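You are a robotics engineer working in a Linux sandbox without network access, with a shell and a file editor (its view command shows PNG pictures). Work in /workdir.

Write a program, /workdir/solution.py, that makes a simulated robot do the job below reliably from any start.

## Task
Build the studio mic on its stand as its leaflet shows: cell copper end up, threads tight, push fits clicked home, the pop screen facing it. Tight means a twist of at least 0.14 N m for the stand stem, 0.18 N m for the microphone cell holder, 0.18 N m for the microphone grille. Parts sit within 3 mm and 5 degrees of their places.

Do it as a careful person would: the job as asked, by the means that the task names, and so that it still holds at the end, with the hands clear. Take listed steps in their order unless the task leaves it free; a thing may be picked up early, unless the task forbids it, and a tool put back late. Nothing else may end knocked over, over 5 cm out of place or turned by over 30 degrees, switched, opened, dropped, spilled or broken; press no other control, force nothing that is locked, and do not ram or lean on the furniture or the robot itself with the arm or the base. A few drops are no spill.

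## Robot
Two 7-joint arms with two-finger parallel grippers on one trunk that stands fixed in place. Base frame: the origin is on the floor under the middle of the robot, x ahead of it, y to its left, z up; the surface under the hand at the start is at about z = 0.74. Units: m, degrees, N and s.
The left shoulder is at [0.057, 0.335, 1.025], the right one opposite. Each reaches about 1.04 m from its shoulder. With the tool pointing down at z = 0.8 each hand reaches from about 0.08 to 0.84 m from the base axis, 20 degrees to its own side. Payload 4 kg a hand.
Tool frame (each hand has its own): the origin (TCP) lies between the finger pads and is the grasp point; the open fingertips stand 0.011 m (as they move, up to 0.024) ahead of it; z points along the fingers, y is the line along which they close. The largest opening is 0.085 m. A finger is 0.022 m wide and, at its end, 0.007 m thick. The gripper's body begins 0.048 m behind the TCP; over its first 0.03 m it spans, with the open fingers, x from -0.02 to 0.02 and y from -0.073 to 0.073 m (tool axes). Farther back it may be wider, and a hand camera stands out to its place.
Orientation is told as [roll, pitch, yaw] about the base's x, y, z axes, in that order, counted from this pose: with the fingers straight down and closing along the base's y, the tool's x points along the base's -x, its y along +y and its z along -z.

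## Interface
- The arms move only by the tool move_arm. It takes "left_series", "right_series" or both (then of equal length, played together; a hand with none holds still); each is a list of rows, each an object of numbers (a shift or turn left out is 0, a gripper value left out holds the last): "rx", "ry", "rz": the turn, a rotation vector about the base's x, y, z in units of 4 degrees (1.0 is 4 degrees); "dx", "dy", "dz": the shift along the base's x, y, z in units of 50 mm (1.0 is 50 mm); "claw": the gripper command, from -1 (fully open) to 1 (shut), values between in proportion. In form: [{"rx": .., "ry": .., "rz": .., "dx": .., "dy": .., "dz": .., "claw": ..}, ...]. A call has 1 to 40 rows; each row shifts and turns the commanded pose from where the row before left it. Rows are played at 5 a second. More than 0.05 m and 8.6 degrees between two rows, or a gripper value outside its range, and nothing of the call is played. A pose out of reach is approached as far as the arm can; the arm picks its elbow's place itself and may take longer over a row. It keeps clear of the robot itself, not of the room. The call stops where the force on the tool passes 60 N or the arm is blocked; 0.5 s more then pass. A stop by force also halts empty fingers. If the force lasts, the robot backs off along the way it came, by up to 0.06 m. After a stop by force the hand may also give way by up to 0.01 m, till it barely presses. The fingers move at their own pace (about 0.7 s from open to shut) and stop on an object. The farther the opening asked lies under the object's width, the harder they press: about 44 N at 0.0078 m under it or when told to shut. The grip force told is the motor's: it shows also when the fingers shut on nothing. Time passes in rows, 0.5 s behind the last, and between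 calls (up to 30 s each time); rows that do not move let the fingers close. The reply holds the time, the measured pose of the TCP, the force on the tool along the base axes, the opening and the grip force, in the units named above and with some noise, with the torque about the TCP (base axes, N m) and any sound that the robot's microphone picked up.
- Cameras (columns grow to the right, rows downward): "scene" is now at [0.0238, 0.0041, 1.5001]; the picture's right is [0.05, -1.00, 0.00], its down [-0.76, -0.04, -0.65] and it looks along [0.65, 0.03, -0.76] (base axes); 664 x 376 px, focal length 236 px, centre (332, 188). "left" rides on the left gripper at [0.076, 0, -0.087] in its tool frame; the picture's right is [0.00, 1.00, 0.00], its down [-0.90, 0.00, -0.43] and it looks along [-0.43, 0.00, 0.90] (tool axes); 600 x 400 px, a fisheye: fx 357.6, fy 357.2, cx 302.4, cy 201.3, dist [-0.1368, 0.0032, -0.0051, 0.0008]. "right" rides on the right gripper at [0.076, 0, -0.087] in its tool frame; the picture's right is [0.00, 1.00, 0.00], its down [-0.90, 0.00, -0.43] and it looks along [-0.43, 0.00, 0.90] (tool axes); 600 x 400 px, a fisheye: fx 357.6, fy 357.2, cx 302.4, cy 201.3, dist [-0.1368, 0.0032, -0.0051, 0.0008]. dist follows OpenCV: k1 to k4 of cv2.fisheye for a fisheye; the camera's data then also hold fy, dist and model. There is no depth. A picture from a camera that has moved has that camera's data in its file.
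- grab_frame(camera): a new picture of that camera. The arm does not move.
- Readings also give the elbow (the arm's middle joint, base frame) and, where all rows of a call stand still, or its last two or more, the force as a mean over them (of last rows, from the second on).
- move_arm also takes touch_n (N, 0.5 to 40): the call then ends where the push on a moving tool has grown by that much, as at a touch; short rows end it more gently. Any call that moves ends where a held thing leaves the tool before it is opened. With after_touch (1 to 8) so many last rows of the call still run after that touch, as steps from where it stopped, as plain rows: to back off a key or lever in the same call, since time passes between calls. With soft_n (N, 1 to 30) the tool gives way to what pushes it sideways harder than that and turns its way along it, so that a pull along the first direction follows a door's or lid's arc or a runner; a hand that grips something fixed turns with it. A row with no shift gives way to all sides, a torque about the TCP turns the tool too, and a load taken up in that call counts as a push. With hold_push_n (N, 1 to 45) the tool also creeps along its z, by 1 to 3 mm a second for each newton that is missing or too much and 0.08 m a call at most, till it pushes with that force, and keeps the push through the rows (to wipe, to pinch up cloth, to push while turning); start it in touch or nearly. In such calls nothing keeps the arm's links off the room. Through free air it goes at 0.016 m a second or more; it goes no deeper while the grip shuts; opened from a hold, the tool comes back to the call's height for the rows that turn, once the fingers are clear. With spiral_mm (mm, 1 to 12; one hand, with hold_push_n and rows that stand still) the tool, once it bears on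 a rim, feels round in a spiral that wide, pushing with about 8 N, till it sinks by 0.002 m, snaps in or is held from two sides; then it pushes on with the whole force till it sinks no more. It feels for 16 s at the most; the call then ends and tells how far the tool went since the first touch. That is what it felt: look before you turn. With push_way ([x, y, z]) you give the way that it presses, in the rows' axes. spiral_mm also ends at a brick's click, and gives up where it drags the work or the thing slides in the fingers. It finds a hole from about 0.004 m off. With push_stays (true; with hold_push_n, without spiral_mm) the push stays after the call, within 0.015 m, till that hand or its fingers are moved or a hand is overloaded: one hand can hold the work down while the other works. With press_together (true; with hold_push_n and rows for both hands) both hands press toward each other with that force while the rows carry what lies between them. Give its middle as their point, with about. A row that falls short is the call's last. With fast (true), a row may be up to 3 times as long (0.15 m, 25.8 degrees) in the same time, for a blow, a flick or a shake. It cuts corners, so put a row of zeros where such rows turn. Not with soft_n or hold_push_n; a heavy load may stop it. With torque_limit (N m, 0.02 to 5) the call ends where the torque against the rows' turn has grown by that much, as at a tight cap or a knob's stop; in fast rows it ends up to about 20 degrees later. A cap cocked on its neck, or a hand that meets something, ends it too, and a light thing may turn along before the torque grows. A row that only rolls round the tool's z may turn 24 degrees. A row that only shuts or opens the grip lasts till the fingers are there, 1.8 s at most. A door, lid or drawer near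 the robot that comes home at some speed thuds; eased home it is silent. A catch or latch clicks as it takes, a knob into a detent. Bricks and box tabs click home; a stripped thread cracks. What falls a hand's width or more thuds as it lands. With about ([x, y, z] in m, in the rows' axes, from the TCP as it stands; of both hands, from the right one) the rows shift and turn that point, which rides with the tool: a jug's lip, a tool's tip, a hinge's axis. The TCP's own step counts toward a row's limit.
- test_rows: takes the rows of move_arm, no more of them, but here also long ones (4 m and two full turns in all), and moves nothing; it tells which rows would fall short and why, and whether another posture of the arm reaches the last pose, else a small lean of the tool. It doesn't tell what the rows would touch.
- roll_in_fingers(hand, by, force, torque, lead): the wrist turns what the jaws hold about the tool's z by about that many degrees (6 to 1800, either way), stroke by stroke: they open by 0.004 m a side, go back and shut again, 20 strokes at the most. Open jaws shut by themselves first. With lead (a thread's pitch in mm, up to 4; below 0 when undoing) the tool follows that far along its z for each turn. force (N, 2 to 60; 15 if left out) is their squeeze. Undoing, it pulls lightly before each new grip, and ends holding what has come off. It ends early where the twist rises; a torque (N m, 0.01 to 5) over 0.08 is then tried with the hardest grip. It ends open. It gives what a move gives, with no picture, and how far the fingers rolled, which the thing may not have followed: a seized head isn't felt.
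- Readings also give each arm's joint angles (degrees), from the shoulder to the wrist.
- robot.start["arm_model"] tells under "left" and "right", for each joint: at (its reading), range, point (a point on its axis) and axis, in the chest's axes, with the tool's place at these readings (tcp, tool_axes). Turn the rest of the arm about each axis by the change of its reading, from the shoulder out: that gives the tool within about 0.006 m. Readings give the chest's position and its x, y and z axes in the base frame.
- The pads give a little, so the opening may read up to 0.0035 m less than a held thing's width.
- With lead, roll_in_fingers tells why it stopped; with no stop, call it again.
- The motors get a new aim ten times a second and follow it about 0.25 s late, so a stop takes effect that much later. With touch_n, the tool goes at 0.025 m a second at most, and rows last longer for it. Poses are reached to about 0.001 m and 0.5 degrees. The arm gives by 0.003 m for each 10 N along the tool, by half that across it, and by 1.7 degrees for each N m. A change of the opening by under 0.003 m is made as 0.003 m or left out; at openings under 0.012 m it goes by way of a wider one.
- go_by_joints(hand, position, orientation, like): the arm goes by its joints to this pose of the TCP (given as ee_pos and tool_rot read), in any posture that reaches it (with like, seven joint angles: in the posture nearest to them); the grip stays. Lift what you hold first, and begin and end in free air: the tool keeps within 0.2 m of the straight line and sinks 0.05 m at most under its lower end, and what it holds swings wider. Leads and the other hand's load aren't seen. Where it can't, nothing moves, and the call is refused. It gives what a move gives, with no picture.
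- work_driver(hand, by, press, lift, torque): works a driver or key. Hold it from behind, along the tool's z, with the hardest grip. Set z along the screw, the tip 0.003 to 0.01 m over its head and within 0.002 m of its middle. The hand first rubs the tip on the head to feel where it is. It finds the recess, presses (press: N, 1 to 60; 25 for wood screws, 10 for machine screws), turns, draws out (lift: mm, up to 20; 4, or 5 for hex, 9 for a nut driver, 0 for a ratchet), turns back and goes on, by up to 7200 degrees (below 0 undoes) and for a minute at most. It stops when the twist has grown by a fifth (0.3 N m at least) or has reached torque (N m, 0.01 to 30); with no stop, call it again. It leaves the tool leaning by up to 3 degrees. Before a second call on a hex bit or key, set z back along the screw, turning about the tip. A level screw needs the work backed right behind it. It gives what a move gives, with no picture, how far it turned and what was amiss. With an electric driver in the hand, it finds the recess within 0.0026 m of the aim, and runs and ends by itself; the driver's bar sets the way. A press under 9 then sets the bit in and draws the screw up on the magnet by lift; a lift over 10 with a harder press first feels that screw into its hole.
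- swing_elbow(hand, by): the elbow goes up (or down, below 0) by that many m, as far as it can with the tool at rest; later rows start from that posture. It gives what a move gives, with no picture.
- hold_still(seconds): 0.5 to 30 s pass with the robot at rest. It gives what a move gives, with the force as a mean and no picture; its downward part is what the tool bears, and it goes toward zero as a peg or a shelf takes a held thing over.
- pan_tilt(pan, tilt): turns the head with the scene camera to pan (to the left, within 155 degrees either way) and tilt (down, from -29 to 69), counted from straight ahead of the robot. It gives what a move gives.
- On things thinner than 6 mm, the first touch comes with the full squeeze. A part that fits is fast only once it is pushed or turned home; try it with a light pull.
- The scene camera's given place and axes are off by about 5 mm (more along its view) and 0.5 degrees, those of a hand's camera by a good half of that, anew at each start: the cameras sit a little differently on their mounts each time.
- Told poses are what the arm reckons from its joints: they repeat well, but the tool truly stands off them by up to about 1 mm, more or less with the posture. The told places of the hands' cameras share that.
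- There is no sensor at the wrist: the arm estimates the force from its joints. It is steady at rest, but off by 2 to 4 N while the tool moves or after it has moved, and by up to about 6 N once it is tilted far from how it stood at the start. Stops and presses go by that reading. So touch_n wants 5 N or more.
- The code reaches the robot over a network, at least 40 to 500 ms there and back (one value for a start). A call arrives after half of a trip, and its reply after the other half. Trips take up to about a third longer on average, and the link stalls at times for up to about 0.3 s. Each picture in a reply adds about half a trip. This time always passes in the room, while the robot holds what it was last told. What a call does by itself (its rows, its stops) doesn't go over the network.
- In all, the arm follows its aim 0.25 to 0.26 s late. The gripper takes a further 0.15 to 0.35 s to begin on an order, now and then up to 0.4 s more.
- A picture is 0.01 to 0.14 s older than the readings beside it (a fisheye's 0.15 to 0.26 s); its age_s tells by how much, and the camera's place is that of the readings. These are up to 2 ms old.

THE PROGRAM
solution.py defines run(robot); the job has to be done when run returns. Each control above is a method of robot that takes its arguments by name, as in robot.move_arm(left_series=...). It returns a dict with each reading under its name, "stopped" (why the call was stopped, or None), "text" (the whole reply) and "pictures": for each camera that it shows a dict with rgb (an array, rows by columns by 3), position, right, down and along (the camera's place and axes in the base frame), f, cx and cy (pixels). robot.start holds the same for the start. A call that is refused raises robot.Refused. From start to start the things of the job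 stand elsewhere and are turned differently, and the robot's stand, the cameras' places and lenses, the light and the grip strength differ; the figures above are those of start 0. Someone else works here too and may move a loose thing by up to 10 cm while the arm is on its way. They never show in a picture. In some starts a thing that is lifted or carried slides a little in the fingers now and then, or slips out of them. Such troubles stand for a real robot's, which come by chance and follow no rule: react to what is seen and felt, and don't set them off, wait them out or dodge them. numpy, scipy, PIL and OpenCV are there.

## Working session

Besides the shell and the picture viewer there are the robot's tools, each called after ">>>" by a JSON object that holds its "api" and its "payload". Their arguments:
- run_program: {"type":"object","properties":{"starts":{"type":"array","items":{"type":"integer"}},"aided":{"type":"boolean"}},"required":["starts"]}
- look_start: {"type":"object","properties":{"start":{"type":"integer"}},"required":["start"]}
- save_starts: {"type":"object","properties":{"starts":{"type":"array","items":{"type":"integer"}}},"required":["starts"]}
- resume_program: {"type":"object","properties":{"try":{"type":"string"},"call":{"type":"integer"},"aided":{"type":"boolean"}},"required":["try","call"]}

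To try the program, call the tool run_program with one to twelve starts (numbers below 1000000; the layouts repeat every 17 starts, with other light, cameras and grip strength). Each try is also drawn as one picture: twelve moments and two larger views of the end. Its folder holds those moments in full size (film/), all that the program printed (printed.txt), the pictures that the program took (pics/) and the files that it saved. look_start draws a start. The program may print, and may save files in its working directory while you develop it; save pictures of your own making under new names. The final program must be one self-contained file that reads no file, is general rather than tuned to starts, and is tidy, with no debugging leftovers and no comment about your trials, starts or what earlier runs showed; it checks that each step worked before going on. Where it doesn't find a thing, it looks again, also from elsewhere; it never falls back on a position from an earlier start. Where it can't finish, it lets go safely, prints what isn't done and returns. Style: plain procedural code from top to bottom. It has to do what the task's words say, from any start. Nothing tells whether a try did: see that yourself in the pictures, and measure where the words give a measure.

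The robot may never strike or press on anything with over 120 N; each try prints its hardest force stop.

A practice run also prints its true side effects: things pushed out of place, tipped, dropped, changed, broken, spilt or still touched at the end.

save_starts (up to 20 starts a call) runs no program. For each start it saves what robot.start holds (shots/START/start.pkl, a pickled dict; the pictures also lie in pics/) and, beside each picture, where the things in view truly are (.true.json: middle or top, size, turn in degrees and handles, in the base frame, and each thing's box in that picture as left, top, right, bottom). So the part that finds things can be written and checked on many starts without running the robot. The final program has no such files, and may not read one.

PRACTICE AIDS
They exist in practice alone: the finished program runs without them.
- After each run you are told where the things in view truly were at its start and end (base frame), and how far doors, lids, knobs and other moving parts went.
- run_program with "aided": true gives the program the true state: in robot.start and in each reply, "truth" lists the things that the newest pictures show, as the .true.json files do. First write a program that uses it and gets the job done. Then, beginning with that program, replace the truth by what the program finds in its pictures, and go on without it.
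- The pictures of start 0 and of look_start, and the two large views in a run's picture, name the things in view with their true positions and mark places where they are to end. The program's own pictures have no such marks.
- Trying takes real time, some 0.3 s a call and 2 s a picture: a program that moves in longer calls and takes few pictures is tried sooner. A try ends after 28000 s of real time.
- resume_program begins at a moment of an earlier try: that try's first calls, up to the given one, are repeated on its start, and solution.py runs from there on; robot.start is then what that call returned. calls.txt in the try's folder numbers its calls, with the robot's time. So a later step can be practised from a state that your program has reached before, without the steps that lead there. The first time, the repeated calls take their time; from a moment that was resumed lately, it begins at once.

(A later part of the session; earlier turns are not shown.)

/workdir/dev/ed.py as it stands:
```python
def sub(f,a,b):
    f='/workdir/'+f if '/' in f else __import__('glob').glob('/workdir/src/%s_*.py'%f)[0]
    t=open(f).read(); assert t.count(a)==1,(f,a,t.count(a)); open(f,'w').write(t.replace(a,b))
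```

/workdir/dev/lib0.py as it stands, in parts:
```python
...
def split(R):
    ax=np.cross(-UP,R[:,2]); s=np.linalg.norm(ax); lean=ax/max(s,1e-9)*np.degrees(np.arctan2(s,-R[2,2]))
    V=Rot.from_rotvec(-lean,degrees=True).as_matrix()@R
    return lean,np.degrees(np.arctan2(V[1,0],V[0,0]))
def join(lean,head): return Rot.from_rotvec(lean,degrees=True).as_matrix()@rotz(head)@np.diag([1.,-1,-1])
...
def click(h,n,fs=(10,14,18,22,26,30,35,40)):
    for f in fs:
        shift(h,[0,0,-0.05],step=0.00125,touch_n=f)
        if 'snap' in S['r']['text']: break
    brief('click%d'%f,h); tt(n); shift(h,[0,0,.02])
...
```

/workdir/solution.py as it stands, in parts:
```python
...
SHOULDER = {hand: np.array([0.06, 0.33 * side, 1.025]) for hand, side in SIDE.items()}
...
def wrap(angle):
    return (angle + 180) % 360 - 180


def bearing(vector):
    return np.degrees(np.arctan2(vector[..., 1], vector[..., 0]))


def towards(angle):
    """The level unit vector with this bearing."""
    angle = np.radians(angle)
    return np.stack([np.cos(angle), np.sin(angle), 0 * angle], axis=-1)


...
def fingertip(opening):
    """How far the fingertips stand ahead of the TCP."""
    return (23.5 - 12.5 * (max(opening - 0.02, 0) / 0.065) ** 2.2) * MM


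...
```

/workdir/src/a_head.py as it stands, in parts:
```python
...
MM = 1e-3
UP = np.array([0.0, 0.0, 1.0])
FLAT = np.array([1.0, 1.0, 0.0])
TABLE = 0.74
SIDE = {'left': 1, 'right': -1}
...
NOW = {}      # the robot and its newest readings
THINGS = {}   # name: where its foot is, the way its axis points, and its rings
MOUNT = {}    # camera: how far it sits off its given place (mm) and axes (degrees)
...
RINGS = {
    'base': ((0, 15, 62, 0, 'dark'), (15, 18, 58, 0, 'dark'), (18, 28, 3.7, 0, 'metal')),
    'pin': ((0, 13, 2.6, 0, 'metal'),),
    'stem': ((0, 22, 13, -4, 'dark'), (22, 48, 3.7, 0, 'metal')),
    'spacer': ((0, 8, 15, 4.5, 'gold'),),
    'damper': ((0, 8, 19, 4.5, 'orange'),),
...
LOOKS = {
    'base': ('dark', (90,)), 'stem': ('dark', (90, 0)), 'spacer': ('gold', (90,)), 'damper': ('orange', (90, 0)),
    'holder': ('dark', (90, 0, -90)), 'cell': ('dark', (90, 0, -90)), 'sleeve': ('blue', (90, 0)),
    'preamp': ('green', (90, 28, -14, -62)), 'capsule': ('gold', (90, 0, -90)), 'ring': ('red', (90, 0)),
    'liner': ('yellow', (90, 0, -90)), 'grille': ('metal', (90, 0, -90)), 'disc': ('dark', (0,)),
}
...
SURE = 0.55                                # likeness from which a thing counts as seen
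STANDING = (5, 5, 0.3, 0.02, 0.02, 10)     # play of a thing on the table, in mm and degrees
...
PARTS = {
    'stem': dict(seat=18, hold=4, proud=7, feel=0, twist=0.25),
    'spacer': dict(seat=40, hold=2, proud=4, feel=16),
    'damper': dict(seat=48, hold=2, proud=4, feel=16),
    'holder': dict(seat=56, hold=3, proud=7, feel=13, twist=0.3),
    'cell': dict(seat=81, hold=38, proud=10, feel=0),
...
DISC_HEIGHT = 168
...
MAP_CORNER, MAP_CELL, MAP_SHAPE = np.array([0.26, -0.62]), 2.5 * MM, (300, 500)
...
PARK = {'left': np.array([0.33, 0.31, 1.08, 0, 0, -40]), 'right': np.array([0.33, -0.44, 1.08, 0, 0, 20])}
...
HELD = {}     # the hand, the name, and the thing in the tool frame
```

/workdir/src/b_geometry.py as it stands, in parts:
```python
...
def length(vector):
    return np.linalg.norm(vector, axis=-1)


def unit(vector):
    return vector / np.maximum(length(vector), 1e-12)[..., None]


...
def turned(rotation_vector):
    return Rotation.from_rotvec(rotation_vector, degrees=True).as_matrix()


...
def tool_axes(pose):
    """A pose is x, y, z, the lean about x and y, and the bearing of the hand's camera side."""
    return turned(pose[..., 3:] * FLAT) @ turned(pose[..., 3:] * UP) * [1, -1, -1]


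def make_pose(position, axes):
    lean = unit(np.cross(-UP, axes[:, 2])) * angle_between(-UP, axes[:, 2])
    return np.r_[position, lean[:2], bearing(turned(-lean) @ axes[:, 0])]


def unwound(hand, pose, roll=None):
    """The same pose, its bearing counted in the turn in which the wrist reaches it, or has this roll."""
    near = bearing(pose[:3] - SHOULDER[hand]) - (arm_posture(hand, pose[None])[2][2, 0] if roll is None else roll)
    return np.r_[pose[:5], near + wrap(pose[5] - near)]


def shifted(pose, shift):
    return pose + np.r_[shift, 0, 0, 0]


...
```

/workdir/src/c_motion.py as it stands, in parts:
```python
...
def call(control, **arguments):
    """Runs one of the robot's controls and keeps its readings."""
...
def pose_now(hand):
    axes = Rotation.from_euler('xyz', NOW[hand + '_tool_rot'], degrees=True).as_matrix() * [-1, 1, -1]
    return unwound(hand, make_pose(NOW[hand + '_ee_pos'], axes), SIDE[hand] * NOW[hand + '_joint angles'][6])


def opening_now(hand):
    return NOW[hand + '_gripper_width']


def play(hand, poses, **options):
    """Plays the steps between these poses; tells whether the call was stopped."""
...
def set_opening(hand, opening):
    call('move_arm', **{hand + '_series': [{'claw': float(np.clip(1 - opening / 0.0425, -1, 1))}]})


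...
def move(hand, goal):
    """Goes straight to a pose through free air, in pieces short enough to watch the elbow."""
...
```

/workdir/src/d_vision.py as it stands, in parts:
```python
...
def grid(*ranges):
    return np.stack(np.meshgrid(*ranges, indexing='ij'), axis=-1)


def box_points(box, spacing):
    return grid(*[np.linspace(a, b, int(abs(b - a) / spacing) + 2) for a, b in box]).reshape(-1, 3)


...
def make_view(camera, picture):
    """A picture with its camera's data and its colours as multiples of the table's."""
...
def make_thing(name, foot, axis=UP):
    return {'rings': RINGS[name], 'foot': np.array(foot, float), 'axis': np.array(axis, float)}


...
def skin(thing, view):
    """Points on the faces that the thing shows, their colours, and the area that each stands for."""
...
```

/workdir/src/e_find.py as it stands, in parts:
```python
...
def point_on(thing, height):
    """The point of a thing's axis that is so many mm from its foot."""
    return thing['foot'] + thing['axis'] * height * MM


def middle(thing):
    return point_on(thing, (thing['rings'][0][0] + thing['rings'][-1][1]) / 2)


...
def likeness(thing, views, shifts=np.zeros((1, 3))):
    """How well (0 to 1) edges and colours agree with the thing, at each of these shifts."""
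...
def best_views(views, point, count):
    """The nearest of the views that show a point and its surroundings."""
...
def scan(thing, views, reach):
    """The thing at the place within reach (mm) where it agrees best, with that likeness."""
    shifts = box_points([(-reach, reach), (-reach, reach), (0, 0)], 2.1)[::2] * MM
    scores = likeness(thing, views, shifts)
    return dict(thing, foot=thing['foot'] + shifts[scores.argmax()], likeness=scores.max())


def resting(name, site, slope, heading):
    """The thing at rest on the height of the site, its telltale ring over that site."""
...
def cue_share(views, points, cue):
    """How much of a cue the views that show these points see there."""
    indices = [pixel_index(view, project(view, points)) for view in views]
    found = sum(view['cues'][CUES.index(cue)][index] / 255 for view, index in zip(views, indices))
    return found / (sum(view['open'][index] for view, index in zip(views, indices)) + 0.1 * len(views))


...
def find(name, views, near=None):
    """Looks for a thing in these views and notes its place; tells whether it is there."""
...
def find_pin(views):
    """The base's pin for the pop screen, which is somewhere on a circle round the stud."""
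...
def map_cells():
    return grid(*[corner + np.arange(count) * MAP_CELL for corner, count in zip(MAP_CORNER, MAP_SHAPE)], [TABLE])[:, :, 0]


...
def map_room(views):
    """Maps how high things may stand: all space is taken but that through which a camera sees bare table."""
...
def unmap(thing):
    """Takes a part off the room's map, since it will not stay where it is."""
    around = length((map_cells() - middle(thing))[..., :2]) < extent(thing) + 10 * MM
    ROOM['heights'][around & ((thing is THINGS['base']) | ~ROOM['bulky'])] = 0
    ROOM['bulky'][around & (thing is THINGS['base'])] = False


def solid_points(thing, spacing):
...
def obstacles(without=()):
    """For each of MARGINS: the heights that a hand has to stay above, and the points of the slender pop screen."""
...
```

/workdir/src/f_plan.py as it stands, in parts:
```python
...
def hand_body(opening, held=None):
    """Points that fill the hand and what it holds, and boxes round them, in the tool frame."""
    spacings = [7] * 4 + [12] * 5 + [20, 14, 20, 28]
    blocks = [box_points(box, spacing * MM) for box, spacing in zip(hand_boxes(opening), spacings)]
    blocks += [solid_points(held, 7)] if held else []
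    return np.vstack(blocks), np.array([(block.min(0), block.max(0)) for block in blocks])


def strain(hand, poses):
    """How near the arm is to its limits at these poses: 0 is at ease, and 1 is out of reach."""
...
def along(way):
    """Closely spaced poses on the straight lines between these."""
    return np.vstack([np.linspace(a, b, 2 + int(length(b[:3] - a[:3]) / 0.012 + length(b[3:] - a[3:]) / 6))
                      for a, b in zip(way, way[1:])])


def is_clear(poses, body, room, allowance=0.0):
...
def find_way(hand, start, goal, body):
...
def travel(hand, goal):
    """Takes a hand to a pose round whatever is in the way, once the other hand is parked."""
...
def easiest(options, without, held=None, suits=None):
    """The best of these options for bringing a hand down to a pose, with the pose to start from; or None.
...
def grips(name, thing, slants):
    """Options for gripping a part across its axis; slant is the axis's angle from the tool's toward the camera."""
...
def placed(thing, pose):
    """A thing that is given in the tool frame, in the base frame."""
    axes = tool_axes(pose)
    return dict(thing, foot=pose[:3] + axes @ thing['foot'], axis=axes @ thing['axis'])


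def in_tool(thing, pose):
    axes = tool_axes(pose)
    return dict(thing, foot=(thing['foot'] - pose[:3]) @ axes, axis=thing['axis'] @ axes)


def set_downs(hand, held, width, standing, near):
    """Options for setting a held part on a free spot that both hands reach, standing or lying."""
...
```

```bash
cd /workdir && cat > src/g_handle.py <<'E'


# ---------------------------------------------------------------- looking and feeling

def look(hand):
    call('hold_still', seconds=0.5)
    call('grab_frame', camera=hand)
    return make_view(hand, NOW['pictures'][hand])


def tour():
    """Views of the whole table, from other places each time."""
    views = []
    for hand, (x, y, lean, heading) in itertools.product(('right', 'left'), VIEWPOINTS):
        pose = np.array([x, y * SIDE[hand], 1.03, 0, -lean, heading * SIDE[hand]])
        travel(hand, shifted(pose, NOW['chance'].uniform(-0.03, 0, 3) * FLAT * min(NOW['whim'], 1)))
        views.append(look(hand))
    return views


def survey(views=()):
    """Finds the base and all loose parts. The first survey also maps the room and calibrates the cameras."""
    first, views = not THINGS, [*views, *tour()]
    for name in LOOKS:
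        if name in BUILT or name == HELD.get('name') or name in THINGS and confirm(name, views):
            continue
        last = THINGS.pop(name, None)
        if not find(name, views):
            if name == 'base':
                THINGS.update({name: last} if last else {})
                raise RuntimeError('the base is not to be seen')
            continue
        if first and name in ('base', 'liner', 'grille'):
            fit([THINGS[key] for key in THINGS if key != 'disc'], views, STANDING, (10, 6, 4, 3, 2, 1.5), True)
        if first and name == 'base':
            map_room(views)
        if first and name != 'disc':
            unmap(THINGS[name])
    NOW['pin'] = find_pin(views)
    if 'disc' in THINGS:
        fit([THINGS['disc']], views, (5, 5, 3, 0.5, 0.5, 10))
        THINGS['screen'] = make_thing('screen', THINGS['disc']['foot'] - UP * DISC_HEIGHT)
        board = (length((map_cells() - THINGS['screen']['foot']) * FLAT) < 0.11) & ~ROOM['bulky']
        ROOM['heights'][board] = np.minimum(ROOM['heights'][board], 25 * MM)


def confirm(name, views):
    """Tells whether a thing is still about where it was noted, and notes its place more closely."""
    views = best_views(views, middle(THINGS[name]), 5) or views
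    thing = scan(THINGS[name], views, 7 * FLAT)
    fit([thing], views, STANDING)
    there = likeness(thing, views)[0] > (SURE if len(views) > 1 else 0.7 * SURE)
    if there:
        THINGS[name] = thing
    return there


def check_table(view):
    """Makes sure that no thing has left bare table where it was noted."""
    for name in THINGS.keys() - {'screen'}:
        points, _, areas = skin(THINGS[name], view)
        if np.average(cue_share([view], points, 'table'), weights=areas) > 0.6 and not confirm(name, [view]):
            raise RuntimeError(f'the {name} is no longer where it was')


def steer(hand, goal):
    """Works a hand right onto a pose nearby, against the stiction of its joints."""
    for _ in range(6):
        move(hand, goal)
        if length((goal - pose_now(hand))[:2]) < 0.2 * MM:
            break


def creep(hand, goal, force=10, step=5 * MM):
    """Goes slowly toward a pose; tells whether the hand met something on the way."""
    start = pose_now(hand)
    rows = int(np.clip(np.ceil(length((goal - start)[:3]) / step), 1, 40))
    return play(hand, np.linspace(start, goal, rows + 1), touch_n=force)


def touch(hand, depth, force=5):
    """Lowers a hand by that much at most; tells whether it came to bear on something."""
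    return creep(hand, shifted(pose_now(hand), -UP * depth), force, 2 * MM if force == 5 else 1.25 * MM)


def rise(hand, height):
    move(hand, shifted(pose_now(hand), UP * height))


# ---------------------------------------------------------------- taking parts and putting them down

def held_now():
    return placed(HELD['thing'], pose_now(HELD['hand']))


def close_on(hand, name, width):
    set_opening(hand, width - 1.2 * MM if name == 'liner' else 0)
    if not -4.5 * MM < opening_now(hand) - width < 2.5 * MM:
        set_opening(hand, max(width, opening_now(hand)) + 10 * MM)
        raise RuntimeError(f'the fingers did not get hold of the {name}')


def let_go(spare=14 * MM):
    hand, width = HELD['hand'], HELD['width']
    HELD.clear()
    set_opening(hand, width + spare)


def take(name, grip, centre=False):
    """Checks a part's place from close by and grips it. A first grip at right angles centres it."""
    hand, seen = grip['hand'], 'disc' if name == 'screen' else name
    set_opening(hand, grip['opening'])
    travel(hand, grip['above'])
    view, before = look(hand), THINGS[seen]
    if not confirm(seen, [view]):
        raise RuntimeError(f'the {name} is not where it was')
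    check_table(view)
    after = THINGS[seen]
    turn = turned(np.degrees(np.cross(before['axis'], after['axis'])) * UP)
    pose = unwound(hand, make_pose(after['foot'] + turn @ (grip['pose'][:3] - before['foot']), turn @ tool_axes(grip['pose'])))
    pose[2] = grip['pose'][2]
    back, poses = grip['above'] - grip['pose'], [pose]
    if centre:
        body, room = hand_body(grip['opening']), obstacles([name])[1]
        sweeps = [along([pose + back, pose + back + quarter, pose + quarter, pose]) for quarter in QUARTER_TURNS]
        poses = [pose + quarter for quarter, sweep in zip(QUARTER_TURNS, sweeps)
                 if strain(hand, sweep).max() < 1 and is_clear(sweep, body, room)][:1] + poses
    move(hand, poses[0] + back)
    if creep(hand, shifted(poses[0], UP * MM)):
        raise RuntimeError(f'the hand met something on its way to the {name}')
    for pose in poses:
        if pose is not poses[0]:
            set_opening(hand, grip['opening'])
        steer(hand, pose)
        close_on(hand, name, grip['width'])
    held = in_tool(THINGS.pop(name), pose_now(hand))
    held['foot'] *= [len(poses) == 1, 0, 1]
    HELD.update(hand=hand, name=name, width=grip['width'], thing=held, back=back[:3])


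def lift_out():
    move(HELD['hand'], shifted(pose_now(HELD['hand']), HELD['back']))


def check_hold(view):
    """Measures how the part sits in the fingers; tells whether that is still as it was gripped."""
    pose, before = pose_now(HELD['hand']), HELD['thing']
    axes = tool_axes(pose)
    views = [dict(view, position=(view['position'] - pose[:3]) @ axes, axes=axes.T @ view['axes'])]
    firm, slid = dict(before), scan(before, views, np.array([9, 0, 9]))
    fit([firm], views, (0.7, 0.4, 0.1, 0.1, 0.1, 0.1), (4, 3, 2))
    fit([slid], views, (2, 0.4, 2, 0.1, 4, 0.1), (6, 4, 3, 2))
    scores = [likeness(thing, views)[0] for thing in (firm, slid)]
    if max(scores) < 0.2:
        raise RuntimeError(f'the {HELD["name"]} is not to be seen in the fingers')
    stayed = scores[0] > 0.85 * scores[1] or length(middle(slid) - middle(firm)) < 1.5 * MM
    HELD['thing'] = firm if stayed else slid
    return stayed


def put_down(standing=True, near=None):
    """Sets the held part on a free spot; gives the height of its foot, as the hand reckons it."""
    hand, name = HELD['hand'], HELD['name']
    near = middle(held_now()) if near is None else near
    for _ in range(3):
        spot = easiest(set_downs(hand, HELD['thing'], HELD['width'], standing, near), (), HELD['thing'])
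        if not spot:
            raise RuntimeError(f'there is no room to put the {name} down')
        travel(hand, spot['above'])
        view = look(hand)
        if check_hold(view):
            break
    check_table(view)
    if not creep(hand, spot['pose'] + (spot['above'] - spot['pose']) / 8):
        touch(hand, 20 * MM)
    thing = held_now()
    axis = UP if standing else unit(thing['axis'] * FLAT)
    THINGS[name] = make_thing(name, thing['foot'] * FLAT + resting(name, UP * TABLE, 90 * standing, 0)['foot'] * UP, axis)
    let_go(spot['opening'] - HELD['width'])
    move(hand, spot['above'])
    return thing['foot'][2]


def shift_part(name):
    """Moves a part to a free spot: onto its foot if a hand can do that, or else so that one can next time."""
    thing = THINGS[name]
    upright = {slant: abs(slant) / 30 for slant in (0, 15, -15, 30, -30, 42, -42, 55, -55)}
    lying = {slant: abs(abs(slant) - 90) / 30 for slant in (90, -90, 70, -70, 110, -110, 55, -55, 125, -125)}
    for standing, slants in ((True, upright if thing['axis'][2] > 0.9 else {55: 0, 45: 1, 35: 2, -55: 2}), (False, lying)):
        def has_spot(grip):
            held = in_tool(thing, grip['pose'])
            return easiest(set_downs(grip['hand'], held, grip['width'], standing, thing['foot']), (), held)

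        grip = easiest(grips(name, thing, slants), [name], suits=has_spot)
        if grip:
            take(name, grip)
            lift_out()
            put_down(standing)
            return
    raise RuntimeError(f'no hand gets at the {name}')


def grip_from_above(name):
    """Stands a part where a hand gets at it from straight above, and gives that grip."""
    for _ in range(4):
        thing = THINGS[name]
        on_stand = length((thing['foot'] - THINGS['base']['foot'])[:2]) < 5 * MM
        grip = thing['axis'][2] > 0.99 and easiest(grips(name, dict(thing, axis=UP), {0: 0}), [name] + ['base'] * int(on_stand))
        if grip:
            return grip
        shift_part(name)
    raise RuntimeError(f'the {name} could not be stood up')


def fetch(name):
    take(name, grip_from_above(name), centre=True)
    lift_out()
E
PYTHONPATH=dev python3 - <<'E'
from ed import sub
sub('e','''    """The thing at the place within reach (mm) where it agrees best, with that likeness."""
    shifts = box_points([(-reach, reach), (-reach, reach), (0, 0)], 2.1)[::2] * MM
''','''    """The thing at the place within reach (mm along x, y, z) where it agrees best, with that likeness."""
    shifts = grid(*[np.linspace(-side, side, 15 if side else 1) for side in reach]).reshape(-1, 3) * MM
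''')
sub('e',"views[:3], 14)","views[:3], 14 * FLAT)")
sub('e',"views, 2) for angle","views, 2 * FLAT) for angle")
sub('f',"""        way[1:3, 3:5] *= chance.choice([0, 1], (2, 1))
        way[1:3, 5] = start[5] + np.sort(chance.choice([0, 1], 2)) * (goal - start)[5]""","""        way[1:3, 3:5] *= chance.choice([0, 1], (2, 1))
        way[1:3, 5] = start[5] + np.sort(chance.choice([0, 0, 0.3, 0.7, 1, 1], 2)) * (goal - start)[5]""")
sub('f',"""                    return way[1:]
    raise RuntimeError(f'the {hand} hand has no free way')
""","""                    return list(way[1:])
    return []
""")
sub('f',"""    for pose in find_way(hand, pose_now(hand), goal, body):
""","""    way = find_way(hand, pose_now(hand), unwound(hand, goal), body)
    if not way:
        raise RuntimeError(f'the {hand} hand has no free way')
    for pose in way:
""")
sub('f',"""                    and (not suits or suits(option))):""","""                    and find_way(hand, PARK[hand], above, bodies[opening]) and (not suits or suits(option))):""")
sub('a',"""    'base': ('dark', (90,)), 'stem': ('dark', (90, 0)), 'spacer': ('gold', (90,)), 'damper': ('orange', (90, 0)),
    'holder': ('dark', (90, 0, -90)), 'cell': ('dark', (90, 0, -90)), 'sleeve': ('blue', (90, 0)),
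    'preamp': ('green', (90, 28, -14, -62)), 'capsule': ('gold', (90, 0, -90)), 'ring': ('red', (90, 0)),
    'liner': ('yellow', (90, 0, -90)), 'grille': ('metal', (90, 0, -90)), 'disc': ('dark', (0,)),
""","""    'base': ('dark', (90,)), 'damper': ('orange', (90, 0)), 'ring': ('red', (90, 0)),
    'preamp': ('green', (90, 28, -14, -62)), 'sleeve': ('blue', (90, 0)), 'liner': ('yellow', (90, 0, -90)),
    'disc': ('dark', (0,)), 'holder': ('dark', (90, 0, -90)), 'stem': ('dark', (90, 0)), 'spacer': ('gold', (90,)),
    'capsule': ('gold', (90, 0, -90)), 'grille': ('metal', (90, 0, -90)), 'cell': ('dark', (90, 0, -90)),
""")
sub('a',"DISC_HEIGHT = 168","DISC_HEIGHT = 169 * MM")
sub('a',"ROOM = {}     #","""VIEWPOINTS = ((0.46, 0.06, 0, -90), (0.64, 0.14, 0, -100), (0.7, 0.28, 15, -10), (0.62, 0.14, 0, 70), (0.47, 0.27, 0, 110))
QUARTER_TURNS = np.outer([90, -90, 60, -60], [0, 0, 0, 0, 0, 1])
BUILT = []    # the parts that are home
ROOM = {}     #""")
E
grep -h "roll_in\|heard" runs/0{29,30,31}*/printed.txt | cut -c1-420 | head -12; grep -rh "rose" runs/*/printed.txt | sed 's/.* w [0-9.]* [0-9.]*//' | sort | uniq | cut -c1-300 | shuf -n 8 --random-source=src/a_head.py
```

```text
T0.45/4 -176.5 0.01 39.0 [-174, -108, 53, 64, -143, -5] heard: pop 
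 fingers rolled: 502.0 strokes: 5 stopped: the twist at the wrist rose to the torque asked for
 fingers rolled: 683.0 strokes: 6 stopped: the twist at the wrist rose to the torque asked for
 fingers rolled: 563.0 strokes: 6 stopped: the twist at the wrist rose to the torque asked for
 fingers rolled: 2.0 strokes: 2 stopped: the twist at the wrist rose to the torque asked for
 fingers rolled: 500.0 strokes: 5 stopped: the twist at the wrist rose to the torque asked for
 fingers rolled: 203.0 strokes: 4 stopped: the twist at the wrist rose to the torque asked for
 fingers rolled: 512.0 strokes: 5 stopped: the twist at the wrist rose to the torque asked for
 fingers rolled: 551.0 strokes: 6 stopped: the twist at the wrist rose to the torque asked for
```

```bash
cd /workdir && cat > src/h_job.py <<'E'


# ---------------------------------------------------------------- setting parts on the stand

def top_of(thing, beyond=0.0):
    """The height of a standing thing's top, leaving out what is within so many mm of its axis."""
    return point_on(thing, max(ring[1] for ring in thing['rings'] if ring[2] > beyond))[2]


def go_over(point, hands, opening, held=None):
    """Takes one of these hands to a point, fingers down and with room to roll; gives that hand."""
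    options = [dict(hand=hand, pose=np.r_[point, 0, 0, bearing(point - SHOULDER[hand]) + roll], opening=opening, rise=MM,
                    cost=abs(roll) / 60 + 5 * length(pose_now(hand)[:3] - point))
               for hand in hands for roll in range(-150, 151, 15)]
    best = easiest(options, (), held)
    if not best:
        raise RuntimeError('no hand gets over the place')
    travel(best['hand'], best['pose'])
    return best['hand']


def line_up(name, target):
    """Fetches a part and holds it over a standing thing; gives the middle of that thing's top."""
    for _ in range(5):
        fetch(name)
        hand, held = HELD['hand'], HELD['thing']
        go_over(THINGS[target]['foot'] * FLAT + UP * (top_of(THINGS[target]) + 38 * MM + held['foot'][2]),
                [hand], opening_now(hand), held)
        view = look(hand)
        if check_hold(view):
            if not confirm(target, [view], [held_now()]):
                raise RuntimeError(f'the {target} is not where it was')
            check_table(view)
            whole = THINGS[target]
            crown = dict(whole, rings=[ring for ring in whole['rings'] if point_on(whole, ring[1] + 62)[2] > top_of(whole)])
            fit([crown], [view], (1, 1, 0.1, 0.02, 0.02, 1), (3, 2, 1.5), others=[held_now()])
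            return crown['foot'] * FLAT + UP * top_of(crown)
        put_down()
    raise RuntimeError(f'the {name} keeps sliding in the fingers')


def foot_to(point):
    """Shifts the held part's foot to a point."""
    hand = HELD['hand']
    move(hand, shifted(pose_now(hand), point - held_now()['foot']))


def feel_in(top, deep_enough, lowest, spread=0.55 * MM):
    """Lowers the held part from over a point, trying places round it till its foot gets deep enough."""
    hand = HELD['hand']
    places = [towards(angle) * ring * spread for ring in range(4) for angle in np.arange(0, 360, 360 / max(6 * ring, 1))]
    for gap in (16 * MM, 9 * MM):
        foot_to(top + UP * gap)
    for place in places:
        for gap in (5 * MM, 2.5 * MM):
            foot_to(top + place + UP * gap)
        for force in (5, 7):
            touch(hand, held_now()['foot'][2] - lowest, force)
            if held_now()['foot'][2] < deep_enough:
                return
        top = top * FLAT + held_now()['foot'] * UP
        rise(hand, 8 * MM)
    raise RuntimeError(f'the {HELD["name"]} does not go on')


def set_on(name):
    part, top = PARTS[name], line_up(name, 'base')
    seat = point_on(THINGS['base'], part['seat'])[2]
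    feel_in(top, seat + part['proud'] * MM, seat + (2 if name == 'liner' else -4) * MM)


def is_set_on(name):
    off = THINGS[name]['foot'] - point_on(THINGS['base'], PARTS[name]['seat'])
    return length(off[:2]) < 5 * MM and off[2] < (PARTS[name]['proud'] + 0.5) * MM


def leave_on_stand():
    """Lets go of the held part where it is and takes the fingers up clear of it."""
    hand, thing = HELD['hand'], held_now()
    THINGS[HELD['name']] = dict(thing, axis=UP)
    let_go()
    rise(hand, max(top_of(thing), top_of(THINGS['base'])) + 34 * MM - pose_now(hand)[2])


def screw_tight(name):
    """Turns a threaded part on till its twist is reached, and reached again at once."""
    if not HELD:
        take(name, grip_from_above(name))
        touch(HELD['hand'], 4 * MM)
    for _ in range(5):
        call('roll_in_fingers', hand=HELD['hand'], by=1800, force=20, torque=PARTS[name]['twist'], lead=1.25)
        if 'rose to the torque' in NOW['text'] and NOW['fingers rolled'] < 45:
            return
    leave_on_stand()
    raise RuntimeError(f'the {name} does not come tight')


def feel_top(name):
    """Sets the fingertips on a part on the stand; gives the hand and how far the part is above its seat."""
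    part, base = PARTS[name], THINGS['base']
    home = make_thing(name, point_on(base, part['seat']))
    opening, tip = part['feel'] * MM, fingertip(part['feel'] * MM)
    now = THINGS.get(name, make_thing(name, base['foot'] * FLAT + UP * top_of(base)))
    start = now['foot'] * FLAT + UP * (max(top_of(now), top_of(base)) + 34 * MM)
    hand = min(SIDE, key=lambda hand: length(pose_now(hand)[:3] - start))
    if length(pose_now(hand)[:3] - start) > 4 * MM:
        hand = go_over(start, SIDE, 0.06)
    set_opening(hand, opening)
    for _ in range(4):
        touch(hand, pose_now(hand)[2] - tip - top_of(home, part['feel'] / 2) + 6 * MM)
        if not NOW['stopped'] or NOW[hand + '_wrist_force'][2] > 3:
            break
    proud = pose_now(hand)[2] - tip - top_of(home, part['feel'] / 2)
    THINGS.pop(name, None)
    if proud < -4 * MM:
        raise RuntimeError(f'the {name} is neither to be seen nor on the stand')
    THINGS[name] = dict(now, foot=home['foot'] + UP * proud)
    return hand, proud


def press(hand):
    """Pushes harder and harder, till there is a click."""
    for force in (10, 15, 20, 25, 30, 35, 40, 40):
        if NOW['clicked']:
            break
        touch(hand, 0.05, force)


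def try_sleeve():
    """The sleeve's ends look alike, but the preamp's catch lies less deep in the upper one."""
    for _ in range(4):
        if THINGS['sleeve'].get('right way up'):
            return
        grip_from_above('sleeve')
        if max(length((THINGS['sleeve']['foot'] - at) * FLAT) for at in SHOULDER.values()) > 0.665:
            shift_part('sleeve')
        rim = line_up('preamp', 'sleeve')
        feel_in(rim, rim[2] - 3 * MM, rim[2] - 11 * MM)
        in_sleeve = held_now()['foot'][2]
        rise(HELD['hand'], 0.04)
        depth = RINGS['sleeve'][0][1] - (in_sleeve - put_down()) / MM
        print(f'the preamp sinks {depth:.1f} mm into the sleeve')
        if 3.4 < depth < 5.15:
            THINGS['sleeve']['right way up'] = True
        elif 5.15 <= depth < 7:
            THINGS['sleeve'].update(foot=rim, axis=-UP)
    if not THINGS['sleeve'].get('right way up'):
        raise RuntimeError("the sleeve's upper end was not found")


def build(name):
    """Puts a part on the stand, fastens it, and feels that it is home."""
    part = PARTS[name]
    if name not in THINGS:
        rise(feel_top(name)[0], 0.04)
    if not is_set_on(name):
        if name == 'sleeve':
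            try_sleeve()
        NOW['clicked'] = False
        set_on(name)
    if 'twist' in part:
        screw_tight(name)
    if HELD:
        leave_on_stand()
    hand, proud = feel_top(name)
    if 'clicks' in part:
        press(hand)
        rise(hand, 20 * MM)
        hand, proud = feel_top(name)
    rise(hand, max(top_of(THINGS[name]), top_of(THINGS['base'])) + 45 * MM - pose_now(hand)[2])
    if proud > (0.6 if 'clicks' in part and not NOW['clicked'] else 1.8) * MM:
        raise RuntimeError(f'the {name} stands {proud / MM:.1f} mm proud')
    del THINGS[name]
    rings = [(low + part['seat'], high + part['seat'], *rest) for low, high, *rest in RINGS[name]]
    THINGS['base']['rings'] = sorted([*THINGS['base']['rings'], *rings], key=lambda ring: ring[1])


# ---------------------------------------------------------------- the base and the pop screen

def distance_to_line(points, start, end):
    way = (end - start) * FLAT
    share = np.clip(((points - start) * way).sum(-1) / (length(way) ** 2 + 1e-12), 0, 1)
    return length((points - start - way * share[..., None]) * FLAT)


def parts_in_way(start, end):
    return [name for name in PARTS if name in THINGS and name != 'screen' and length(end - start) > MM
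            and distance_to_line(solid_points(THINGS[name], 12), start, end).min() < 70 * MM]


def working_place():
    """The nearest place for the base at which both hands reach the stand and have room to roll."""
    start, cells = THINGS['base']['foot'], map_cells()[::3, ::3]
    low, tall = (cells[ROOM['heights'][::3, ::3] > height] for height in (0.015, 0.08))
    pin = NOW['pin']['foot'] - start
    best, lowest_cost = start, np.inf
    for shift in [np.zeros(3), *sorted(box_points([(-0.25, 0.15), (-0.2, 0.2), (0, 0)], 0.012), key=length)]:
        spot, spare = start + shift, 0.012 * shift.any()
        reaches = [spot - SHOULDER['right'], spot - SHOULDER['left'], spot + pin - SHOULDER['left']]
        if (length(shift) < lowest_cost and length(np.array(reaches) * FLAT).max() < 0.655 - spare and spot[0] > 0.4
                and length((spot - THINGS['disc']['foot']) * FLAT) > 0.14 + spare and length(tall - spot).min() > 0.13
                and (not spare or distance_to_line(low, start + unit(shift) * 0.01, spot).min() > 64 * MM)):
            cost = length(shift) + 0.04 * len(parts_in_way(start, spot))
            if cost < lowest_cost:
                best, lowest_cost = spot, cost
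    return best


def place_base():
    """Slides the base by its stud to its working place, once the parts in its way are set aside."""
    start, end = THINGS['base']['foot'], working_place()
    ROOM['kept'] = distance_to_line(map_cells(), start, end) < 64 * MM
    if length(end - start) < MM:
        return
    for name in parts_in_way(start, end):
        shift_part(name)
    grip = easiest(grips('base', THINGS['base'], {0: 0, 12: 1, -12: 1}), ['base'],
                   suits=lambda grip: easiest([dict(grip, pose=shifted(grip['pose'], end - start))], ['base']))
    if not grip:
        raise RuntimeError('no hand gets at the base')
    take('base', grip)
    hand, held = HELD['hand'], HELD['thing']
    THINGS['base'] = held_now()
    HELD.clear()
    play(hand, np.linspace(pose_now(hand), shifted(pose_now(hand), end - start), 2 + int(length(end - start) / 0.009)))
    THINGS['base'].update(foot=placed(held, pose_now(hand))['foot'] * FLAT + UP * TABLE, axis=UP)
    NOW['pin']['foot'] += THINGS['base']['foot'] - start
    set_opening(hand, grip['opening'])
    rise(hand, 0.08)
    if not confirm('base', [look(hand)]) or length(THINGS['base']['foot'] - end) > 0.01:
        raise RuntimeError('the base did not slide to its place')
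    ROOM['kept'][:] = False


def screen_pose(foot, heading, lean):
    """The pose of a hand that pinches the disc of a pop screen with its foot there, leaning in the disc's plane."""
    return np.r_[foot + UP * (DISC_HEIGHT + 14 * MM), towards(heading - 90)[:2] * lean, heading]


def beside_pin(hand, lean):
    """The best way for this hand to hold the pop screen just outside the pin, facing the stand."""
    outward = unit((NOW['pin']['foot'] - THINGS['base']['foot']) * FLAT)
    options = [dict(hand=hand, pose=screen_pose(NOW['pin']['foot'] + UP * 25 * MM, bearing(outward) + side, lean),
                    opening=8 * MM, cost=0, rise=MM) for side in (90, -90)]
    options = [dict(option, pose=shifted(option['pose'], towards(bearing(outward) + turn) * gap), cost=abs(turn) / 60 - 50 * gap)
               for option in options if strain(hand, option['pose'][None])[0] < 1
               for turn in (0, 40, -40, 70, -70) for gap in (0.04, 0.02, 0.003)]
    return easiest(options, ['screen', 'disc'])


def take_screen():
    """Pinches the disc; fingers that close askew turn the screen in its socket."""
    options = [dict(hand=hand, pose=screen_pose(THINGS['screen']['foot'], bearing(THINGS['disc']['axis']) + side + askew, lean),
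                    width=6 * MM, opening=(26 + 0.6 * abs(askew)) * MM, cost=abs(askew) / 15 + abs(lean) / 10, rise=0.055, lean=lean)
               for hand in SIDE for side in (90, -90) for askew in (0, 20, -20, 35, -35, 45, -45) for lean in (0, 10, -10, 20, -20)]
    grip = easiest(options, ['screen', 'disc'], suits=lambda grip: beside_pin(grip['hand'], grip['lean']))
    if not grip:
        raise RuntimeError('no hand gets at the pop screen')
    take('screen', grip)
    del THINGS['disc']
    HELD.update(lean=grip['lean'], socket=pose_now(grip['hand']))
    lift_out()


def fit_screen():
    """Pushes the pop screen onto the base's pin, its disc facing the microphone."""
    if not HELD:
        take_screen()
    hand = HELD['hand']
    beside = beside_pin(hand, HELD['lean'])
    if not beside:
        raise RuntimeError('the pin is out of reach')
    travel(hand, beside['pose'])
    view = look(hand)
    screen = scan(scan(held_now(), [view], 16 * FLAT), [view], 3 * FLAT)
    fit([screen], [view], (3, 3, 1, 1.5, 1.5, 1))
    HELD['thing'] = in_tool(screen, pose_now(hand))
    if not confirm('base', [view], [screen]):
        raise RuntimeError('the base is not where it was')
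    pin = NOW['pin'] = find_pin([view])
    pose = pose_now(hand)
    pose[5] += wrap(2 * (bearing(pin['foot'] - THINGS['base']['foot']) + 90 - pose[5])) / 2
    top = point_on(pin, RINGS['pin'][0][1])
    move(hand, shifted(pose, top + UP * 16 * MM - placed(HELD['thing'], pose)['foot']))
    NOW['clicked'] = False
    feel_in(top, top[2] - 7 * MM, pin['foot'][2] - 10 * MM, 1.3 * MM)
    press(hand)
    if not NOW['clicked']:
        rise(hand, 0.04)
        raise RuntimeError('the pop screen did not click')
    THINGS['screen'] = make_thing('screen', pin['foot'])
    THINGS['disc'] = make_thing('disc', pin['foot'] + UP * DISC_HEIGHT, tool_axes(pose)[:, 1])
    ease_off(hand)
    let_go(8 * MM)
    rise(hand, 0.06)


# ---------------------------------------------------------------- the job

def begin(robot):
    """Notes the start and parks both hands; gives their first views."""
    NOW.update(robot.start, robot=robot, chance=np.random.default_rng(0), whim=0.0, clicked=False, haven={})
    MOUNT.update({hand: np.zeros(6) for hand in SIDE})
    ROOM.update(heights=np.zeros(MAP_SHAPE, np.float32), bulky=np.zeros(MAP_SHAPE, bool), kept=np.zeros(MAP_SHAPE, bool))
    views = [make_view(hand, robot.start['pictures'][hand]) for hand in SIDE]
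    for hand in ('right', 'left'):
        pose, aside = pose_now(hand), np.array([0.4, 0.29 * SIDE[hand], 1.09])
        move(hand, np.r_[aside, 0, 0, pose[5] + bearing(aside - SHOULDER[hand]) - bearing(pose[:3] - SHOULDER[hand])])
        move(hand, PARK[hand])
    return views


def recover():
    """Backs out of a step that went wrong, and finds everything anew."""
    NOW['whim'] += 0.4
    for hand in SIDE:
        if HELD.get('hand') != hand and NOW[hand + '_grip_force'] > 1:
            set_opening(hand, opening_now(hand) + 10 * MM)
        if hand in NOW['haven']:
            move(hand, NOW['haven'].pop(hand))
    if HELD.get('name') != 'screen':
        survey()
        if HELD:
            put_down(abs(HELD['thing']['axis'][2] + 0.8) < 0.3)


def persist(name):
    """Does one step of the leaflet, with some more tries where it goes wrong; tells whether it is done."""
    NOW['whim'] = 0.0
    for attempt in range(8):
        try:
            if attempt:
                recover()
            place_base() if name == 'base' else fit_screen() if name == 'screen' else build(name)
            return True
        except RuntimeError as trouble:
            print(f'{name}: {trouble}')
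        except KeyError as missing:
            print(f'{name}: the {missing} has not been found')
    return False


def run(robot):
    survey(begin(robot))
    for name in ['base', *PARTS]:
        if not persist(name):
            print('not done:', ', '.join(part for part in PARTS if part not in BUILT))
            break
        BUILT.extend({name} & PARTS.keys())
    for hand in SIDE:
        travel(hand, PARK[hand])
E
PYTHONPATH=dev python3 - <<'E'
from ed import sub
sub('g','''def confirm(name, views):''','''def confirm(name, views, others=()):''')
sub('g','''    fit([thing], views, STANDING)
    there''','''    fit([thing], views, STANDING, others=others)
    there''')
sub('g','''def rise(hand, height):''','''def ease_off(hand):
    """Takes the push off what a hand bears on."""
    rise(hand, NOW[hand + '_wrist_force'][2] * 0.3 * MM)


def rise(hand, height):''')
sub('g',"""    move(hand, shifted(pose_now(hand), UP * height))
""","""    play(hand, np.linspace(pose_now(hand), shifted(pose_now(hand), UP * height), 2 + int(abs(height) / 0.025)))
""")
sub('g',"THINGS[name] = make_thing(name, thing['foot'] * FLAT + resting(name, UP * TABLE, 90 * standing, 0)['foot'] * UP, axis)","THINGS[name] = dict(thing, foot=thing['foot'] * FLAT + resting(name, UP * TABLE, 90 * standing, 0)['foot'] * UP, axis=axis)")
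sub('c',"""    if 'left the tool' in NOW['text']:
""","""    NOW['clicked'] |= 'snap' in NOW['text']
    if 'left the tool' in NOW['text']:
        HELD.clear()
""")
sub('f',"""    for pose in way:
        if length((pose - pose_now(hand)) * [1, 1, 1, MM, MM, MM]) > 1.5 * MM:
            move(hand, pose)
""","""    NOW['haven'].pop(hand, None)
    for pose in way:
        if length((pose - pose_now(hand)) * [1, 1, 1, MM, MM, MM]) > 1.5 * MM:
            move(hand, pose)
    NOW['haven'][hand] = way[-1]
""")
E
cat > dev/hooks.py <<'E'

# ---- dev hooks
import pickle as _pk, traceback as _tb
_T={}
def _note(*a):
    line='# '+' '.join(str(x) for x in a); r=NOW['robot']; r._f.write(line+'\n'); r._f.flush()
    with open('notes.txt','a') as f: f.write('%d %.0f %s\n'%(r._n,NOW['time_s'],line[2:]))
def _mm(v): return str(np.round(np.asarray(v)*1e3,1).tolist()).replace(', ',',')
def _truth():
    for x in NOW.get('truth') or []:
        n=x['name'].split()[-1]; _T['preamp' if n=='preamplifier' else n]=x
def _err(n,thing):
    _truth()
    if n not in _T: return '?'
    t=_T[n]; c=np.array(t['centre'])
    if n in('base','screen'): return _mm(thing['foot']-np.r_[c[:2],t['foot_top_z'][0]])+' tilt%.1f yaw%.0f'%(t['tilt'],t['yaw'])
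    return _mm(middle(thing)-c)+' tilt%.1f'%t['tilt']
def _hook(name,after=None,before=None):
    f=globals()[name]
    def g(*a,**k):
        if before: before(*a,**k)
        r=f(*a,**k)
        if after: after(r,*a,**k)
        return r
    globals()[name]=g
def _save(tag):
    _pk.dump((THINGS,MOUNT,ROOM,HELD,BUILT,{k:v for k,v in NOW.items() if k not in('robot','pictures')}),open('state_%s_%d.pkl'%(tag,NOW['robot']._n),'wb'))
_print=print
def print(*a): _note('PRINT',*a); _print(*a); (_note(_tb.format_exc()) if 'has not been found' in str(a) else 0); _save('print')
_hook('persist',before=lambda n:(_note('STEP',n),_save(n)))
_hook('survey',lambda r,*a:_note('survey missing',[n for n in LOOKS if n not in THINGS and n not in BUILT]))
_hook('confirm',lambda r,n,v,*a:len(v)==1 and _note(' confirm',n,bool(r),'%.2f'%likeness(THINGS[n],v)[0],_err(n,THINGS[n])))
_hook('check_hold',lambda r,v:_note(' hold',HELD['name'],bool(r),'%.2f'%likeness(held_now(),[v])[0],_mm(HELD['thing']['foot']),_err(HELD['name'],held_now())))
_hook('take',before=lambda n,g,**k:_note('take',n,g['hand'],np.round(g['pose'][3:]).tolist(),'c%.1f'%g['cost']))
_hook('put_down',lambda r,*a,**k:_note('put',a,'%.4f'%r))
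_hook('line_up',lambda r,n,t:(_truth(),n in _T and t in _T and _note('lineup',n,'relerr',_mm((r-held_now()['foot'])[:2]-(np.array(_T[t]['centre'])-_T[n]['centre'])[:2]),'crown-whole',_mm((r-THINGS[t]['foot'])[:2]))))
_hook('feel_in',lambda r,top,*a:_note('in',HELD['name'],_mm(held_now()['foot']-top*FLAT-UP*TABLE)))
_hook('feel_top',lambda r,n:_note('top',n,'%.1f'%(r[1]*1e3),'click' if NOW['clicked'] else ''))
E
cat > mk.sh <<'E'
#!/bin/sh
cd /workdir; cat src/*.py dev/hooks.py $1 dev/log.py > solution.py; python3 -m pyflakes solution.py 2>/dev/null; python3 -c "import solution"
E
chmod +x mk.sh; ./mk.sh; timeout 500 python3 dev/p1.py | egrep '^(0|5|11) '
```

```text
0 stem l [-39,-22,119] c3.9; damper* l [-5,-14,-20] c2.3; holder l [-22,-33,179] c8.6 3s
5 stem r [26,-23,-132] c3.4; holder l [24,-32,-176] c5.1; sleeve* r [0,0,-52] c2.0 2s
11 stem r [-32,-14,114] c2.4; holder l [-4,35,7] c2.9; cell* l [34,-29,50] c6.3; sleeve l [-31,-25,162] c5.2; liner* l [-7,-13,-30] c2.3 3s
```

>>> {"api": "run_program", "payload": {"starts": [26,42], "aided": true}}

```text
start 26: the program ran to its end; ended at 1243 s after 748 calls; force stops 0; side effects: none; picture: runs/035_start26/film.png
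truly, at the start (base frame, m): microphone stand base middle [0.633, -0.026, 0.755], turned -1.0 degrees; brass spacer middle [0.46, 0.22, 0.744], turned 22.0 degrees; orange rubber damper middle [0.498, -0.276, 0.744], turned -159.0 degrees; copper-topped cell middle [0.491, 0.274, 0.765], turned 49.0 degrees; red trim ring middle [0.399, 0.209, 0.744], turned 169.0 degrees; yellow foam liner middle [0.46, -0.105, 0.754], turned -75.0 degrees; stand stem middle [0.487, 0.151, 0.753], turned 92.0 degrees; microphone cell holder middle [0.513, 0.028, 0.761], turned 121.0 degrees; blue microphone sleeve middle [0.411, 0.004, 0.761], turned -97.0 degrees; microphone preamplifier middle [0.592, 0.194, 0.759], turned -7.0 degrees; microphone capsule middle [0.661, -0.262, 0.751], turned -111.0 degrees; microphone grille middle [0.681, -0.132, 0.763], turned -80.0 degrees; pop screen middle [0.707, 0.227, 0.855], turned -94.0 degrees
truly, at the end (base frame, m): microphone stand base middle [0.594, 0.017, 0.755], turned 5.0 degrees; brass spacer middle [0.46, 0.22, 0.744], turned 22.0 degrees; orange rubber damper middle [0.498, -0.276, 0.744], turned -159.0 degrees; copper-topped cell middle [0.491, 0.274, 0.765], turned 49.0 degrees; red trim ring middle [0.399, 0.209, 0.744], turned 169.0 degrees; yellow foam liner middle [0.46, -0.105, 0.754], turned -75.0 degrees; stand stem middle [0.594, 0.017, 0.782], turned -59.0 degrees; microphone cell holder middle [0.323, -0.196, 0.77], turned -6.0 degrees; blue microphone sleeve middle [0.411, 0.004, 0.761], turned -97.0 degrees; microphone preamplifier middle [0.592, 0.194, 0.759], turned -7.0 degrees; microphone capsule middle [0.661, -0.262, 0.751], turned -111.0 degrees; microphone grille middle [0.681, -0.132, 0.763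], turned -80.0 degrees; pop screen middle [0.707, 0.227, 0.855], turned -94.0 degrees; brass thumb nut middle [0.595, -0.463, 0.895], turned -90.0 degrees; valve guard middle [0.595, -0.56, 0.881], turned -90.0 degrees; valve middle [0.595, -0.51, 0.828], turned -90.0 degrees
base: the base did not slide to its place
stem: the left arm was stopped: stopped in row 4 (left hand): the arm was blocked (upper arm on something outside); the commanded pose is now the measured one
stem: the stem is not where it was
stem: the stem stands 2.3 mm proud
stem: the stem stands 2.8 mm proud
stem: the stem stands 2.8 mm proud
stem: the stem stands 3.0 mm proud
stem: the stem stands 2.9 mm proud
stem: the stem stands 3.0 mm proud
not done: stem, spacer, damper, holder, cell, sleeve, preamp, capsule, ring, liner, grille, screen

start 42: the program ran to its end; ended at 1153 s after 641 calls; force stops 0; side effects: none; picture: runs/035_start42/film.png
truly, at the start (base frame, m): microphone stand base middle [0.432, -0.208, 0.755], turned 107.0 degrees; brass spacer middle [0.66, 0.005, 0.744], turned 14.0 degrees; orange rubber damper middle [0.543, -0.046, 0.744], turned 75.0 degrees; copper-topped cell middle [0.536, 0.133, 0.765], turned -96.0 degrees; red trim ring middle [0.471, 0.054, 0.744], turned -137.0 degrees; yellow foam liner middle [0.717, -0.004, 0.754], turned 36.0 degrees; stand stem middle [0.751, -0.091, 0.753], turned 104.0 degrees; microphone cell holder middle [0.427, 0.19, 0.761], turned 40.0 degrees; blue microphone sleeve middle [0.62, 0.143, 0.761], turned -46.0 degrees; microphone preamplifier middle [0.575, 0.231, 0.759], turned 30.0 degrees; microphone capsule middle [0.62, -0.109, 0.751], turned 40.0 degrees; microphone grille middle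 [0.698, -0.245, 0.763], turned -143.0 degrees; pop screen middle [0.726, 0.223, 0.855], turned -80.0 degrees
truly, at the end (base frame, m): microphone stand base middle [0.42, -0.19, 0.755], turned 103.0 degrees; orange rubber damper middle [0.421, -0.19, 0.792], turned -121.0 degrees; copper-topped cell middle [0.536, 0.133, 0.765], turned -96.0 degrees; red trim ring middle [0.471, 0.054, 0.744], turned -137.0 degrees; yellow foam liner middle [0.733, 0.05, 0.755], turned 35.0 degrees; stand stem middle [0.42, -0.19, 0.782], turned -136.0 degrees; microphone cell holder middle [0.427, 0.19, 0.761], turned 40.0 degrees; blue microphone sleeve middle [0.62, 0.143, 0.761], turned -46.0 degrees; microphone preamplifier middle [0.575, 0.231, 0.759], turned 30.0 degrees; microphone capsule middle [0.62, -0.109, 0.751], turned 40.0 degrees; microphone grille middle [0.698, -0.245, 0.763], turned -143.0 degrees; pop screen middle [0.726, 0.223, 0.855], turned -80.0 degrees; brass thumb nut middle [0.645, -0.463, 0.895], turned -90.0 degrees; valve guard middle [0.645, -0.56, 0.881], turned -90.0 degrees; valve middle [0.645, -0.51, 0.828], turned -90.0 degrees; valve middle [0.645, -0.56, 0.828], turned -90.0 degrees
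damper: it slipped out of the fingers
damper: the damper stands 2.3 mm proud
damper: the damper stands 2.5 mm proud
damper: the damper stands 2.6 mm proud
damper: the damper stands 2.5 mm proud
damper: the damper stands 2.3 mm proud
damper: the damper stands 2.4 mm proud
damper: the damper stands 2.6 mm proud
not done: damper, holder, cell, sleeve, preamp, capsule, ring, liner, grille, screen
```

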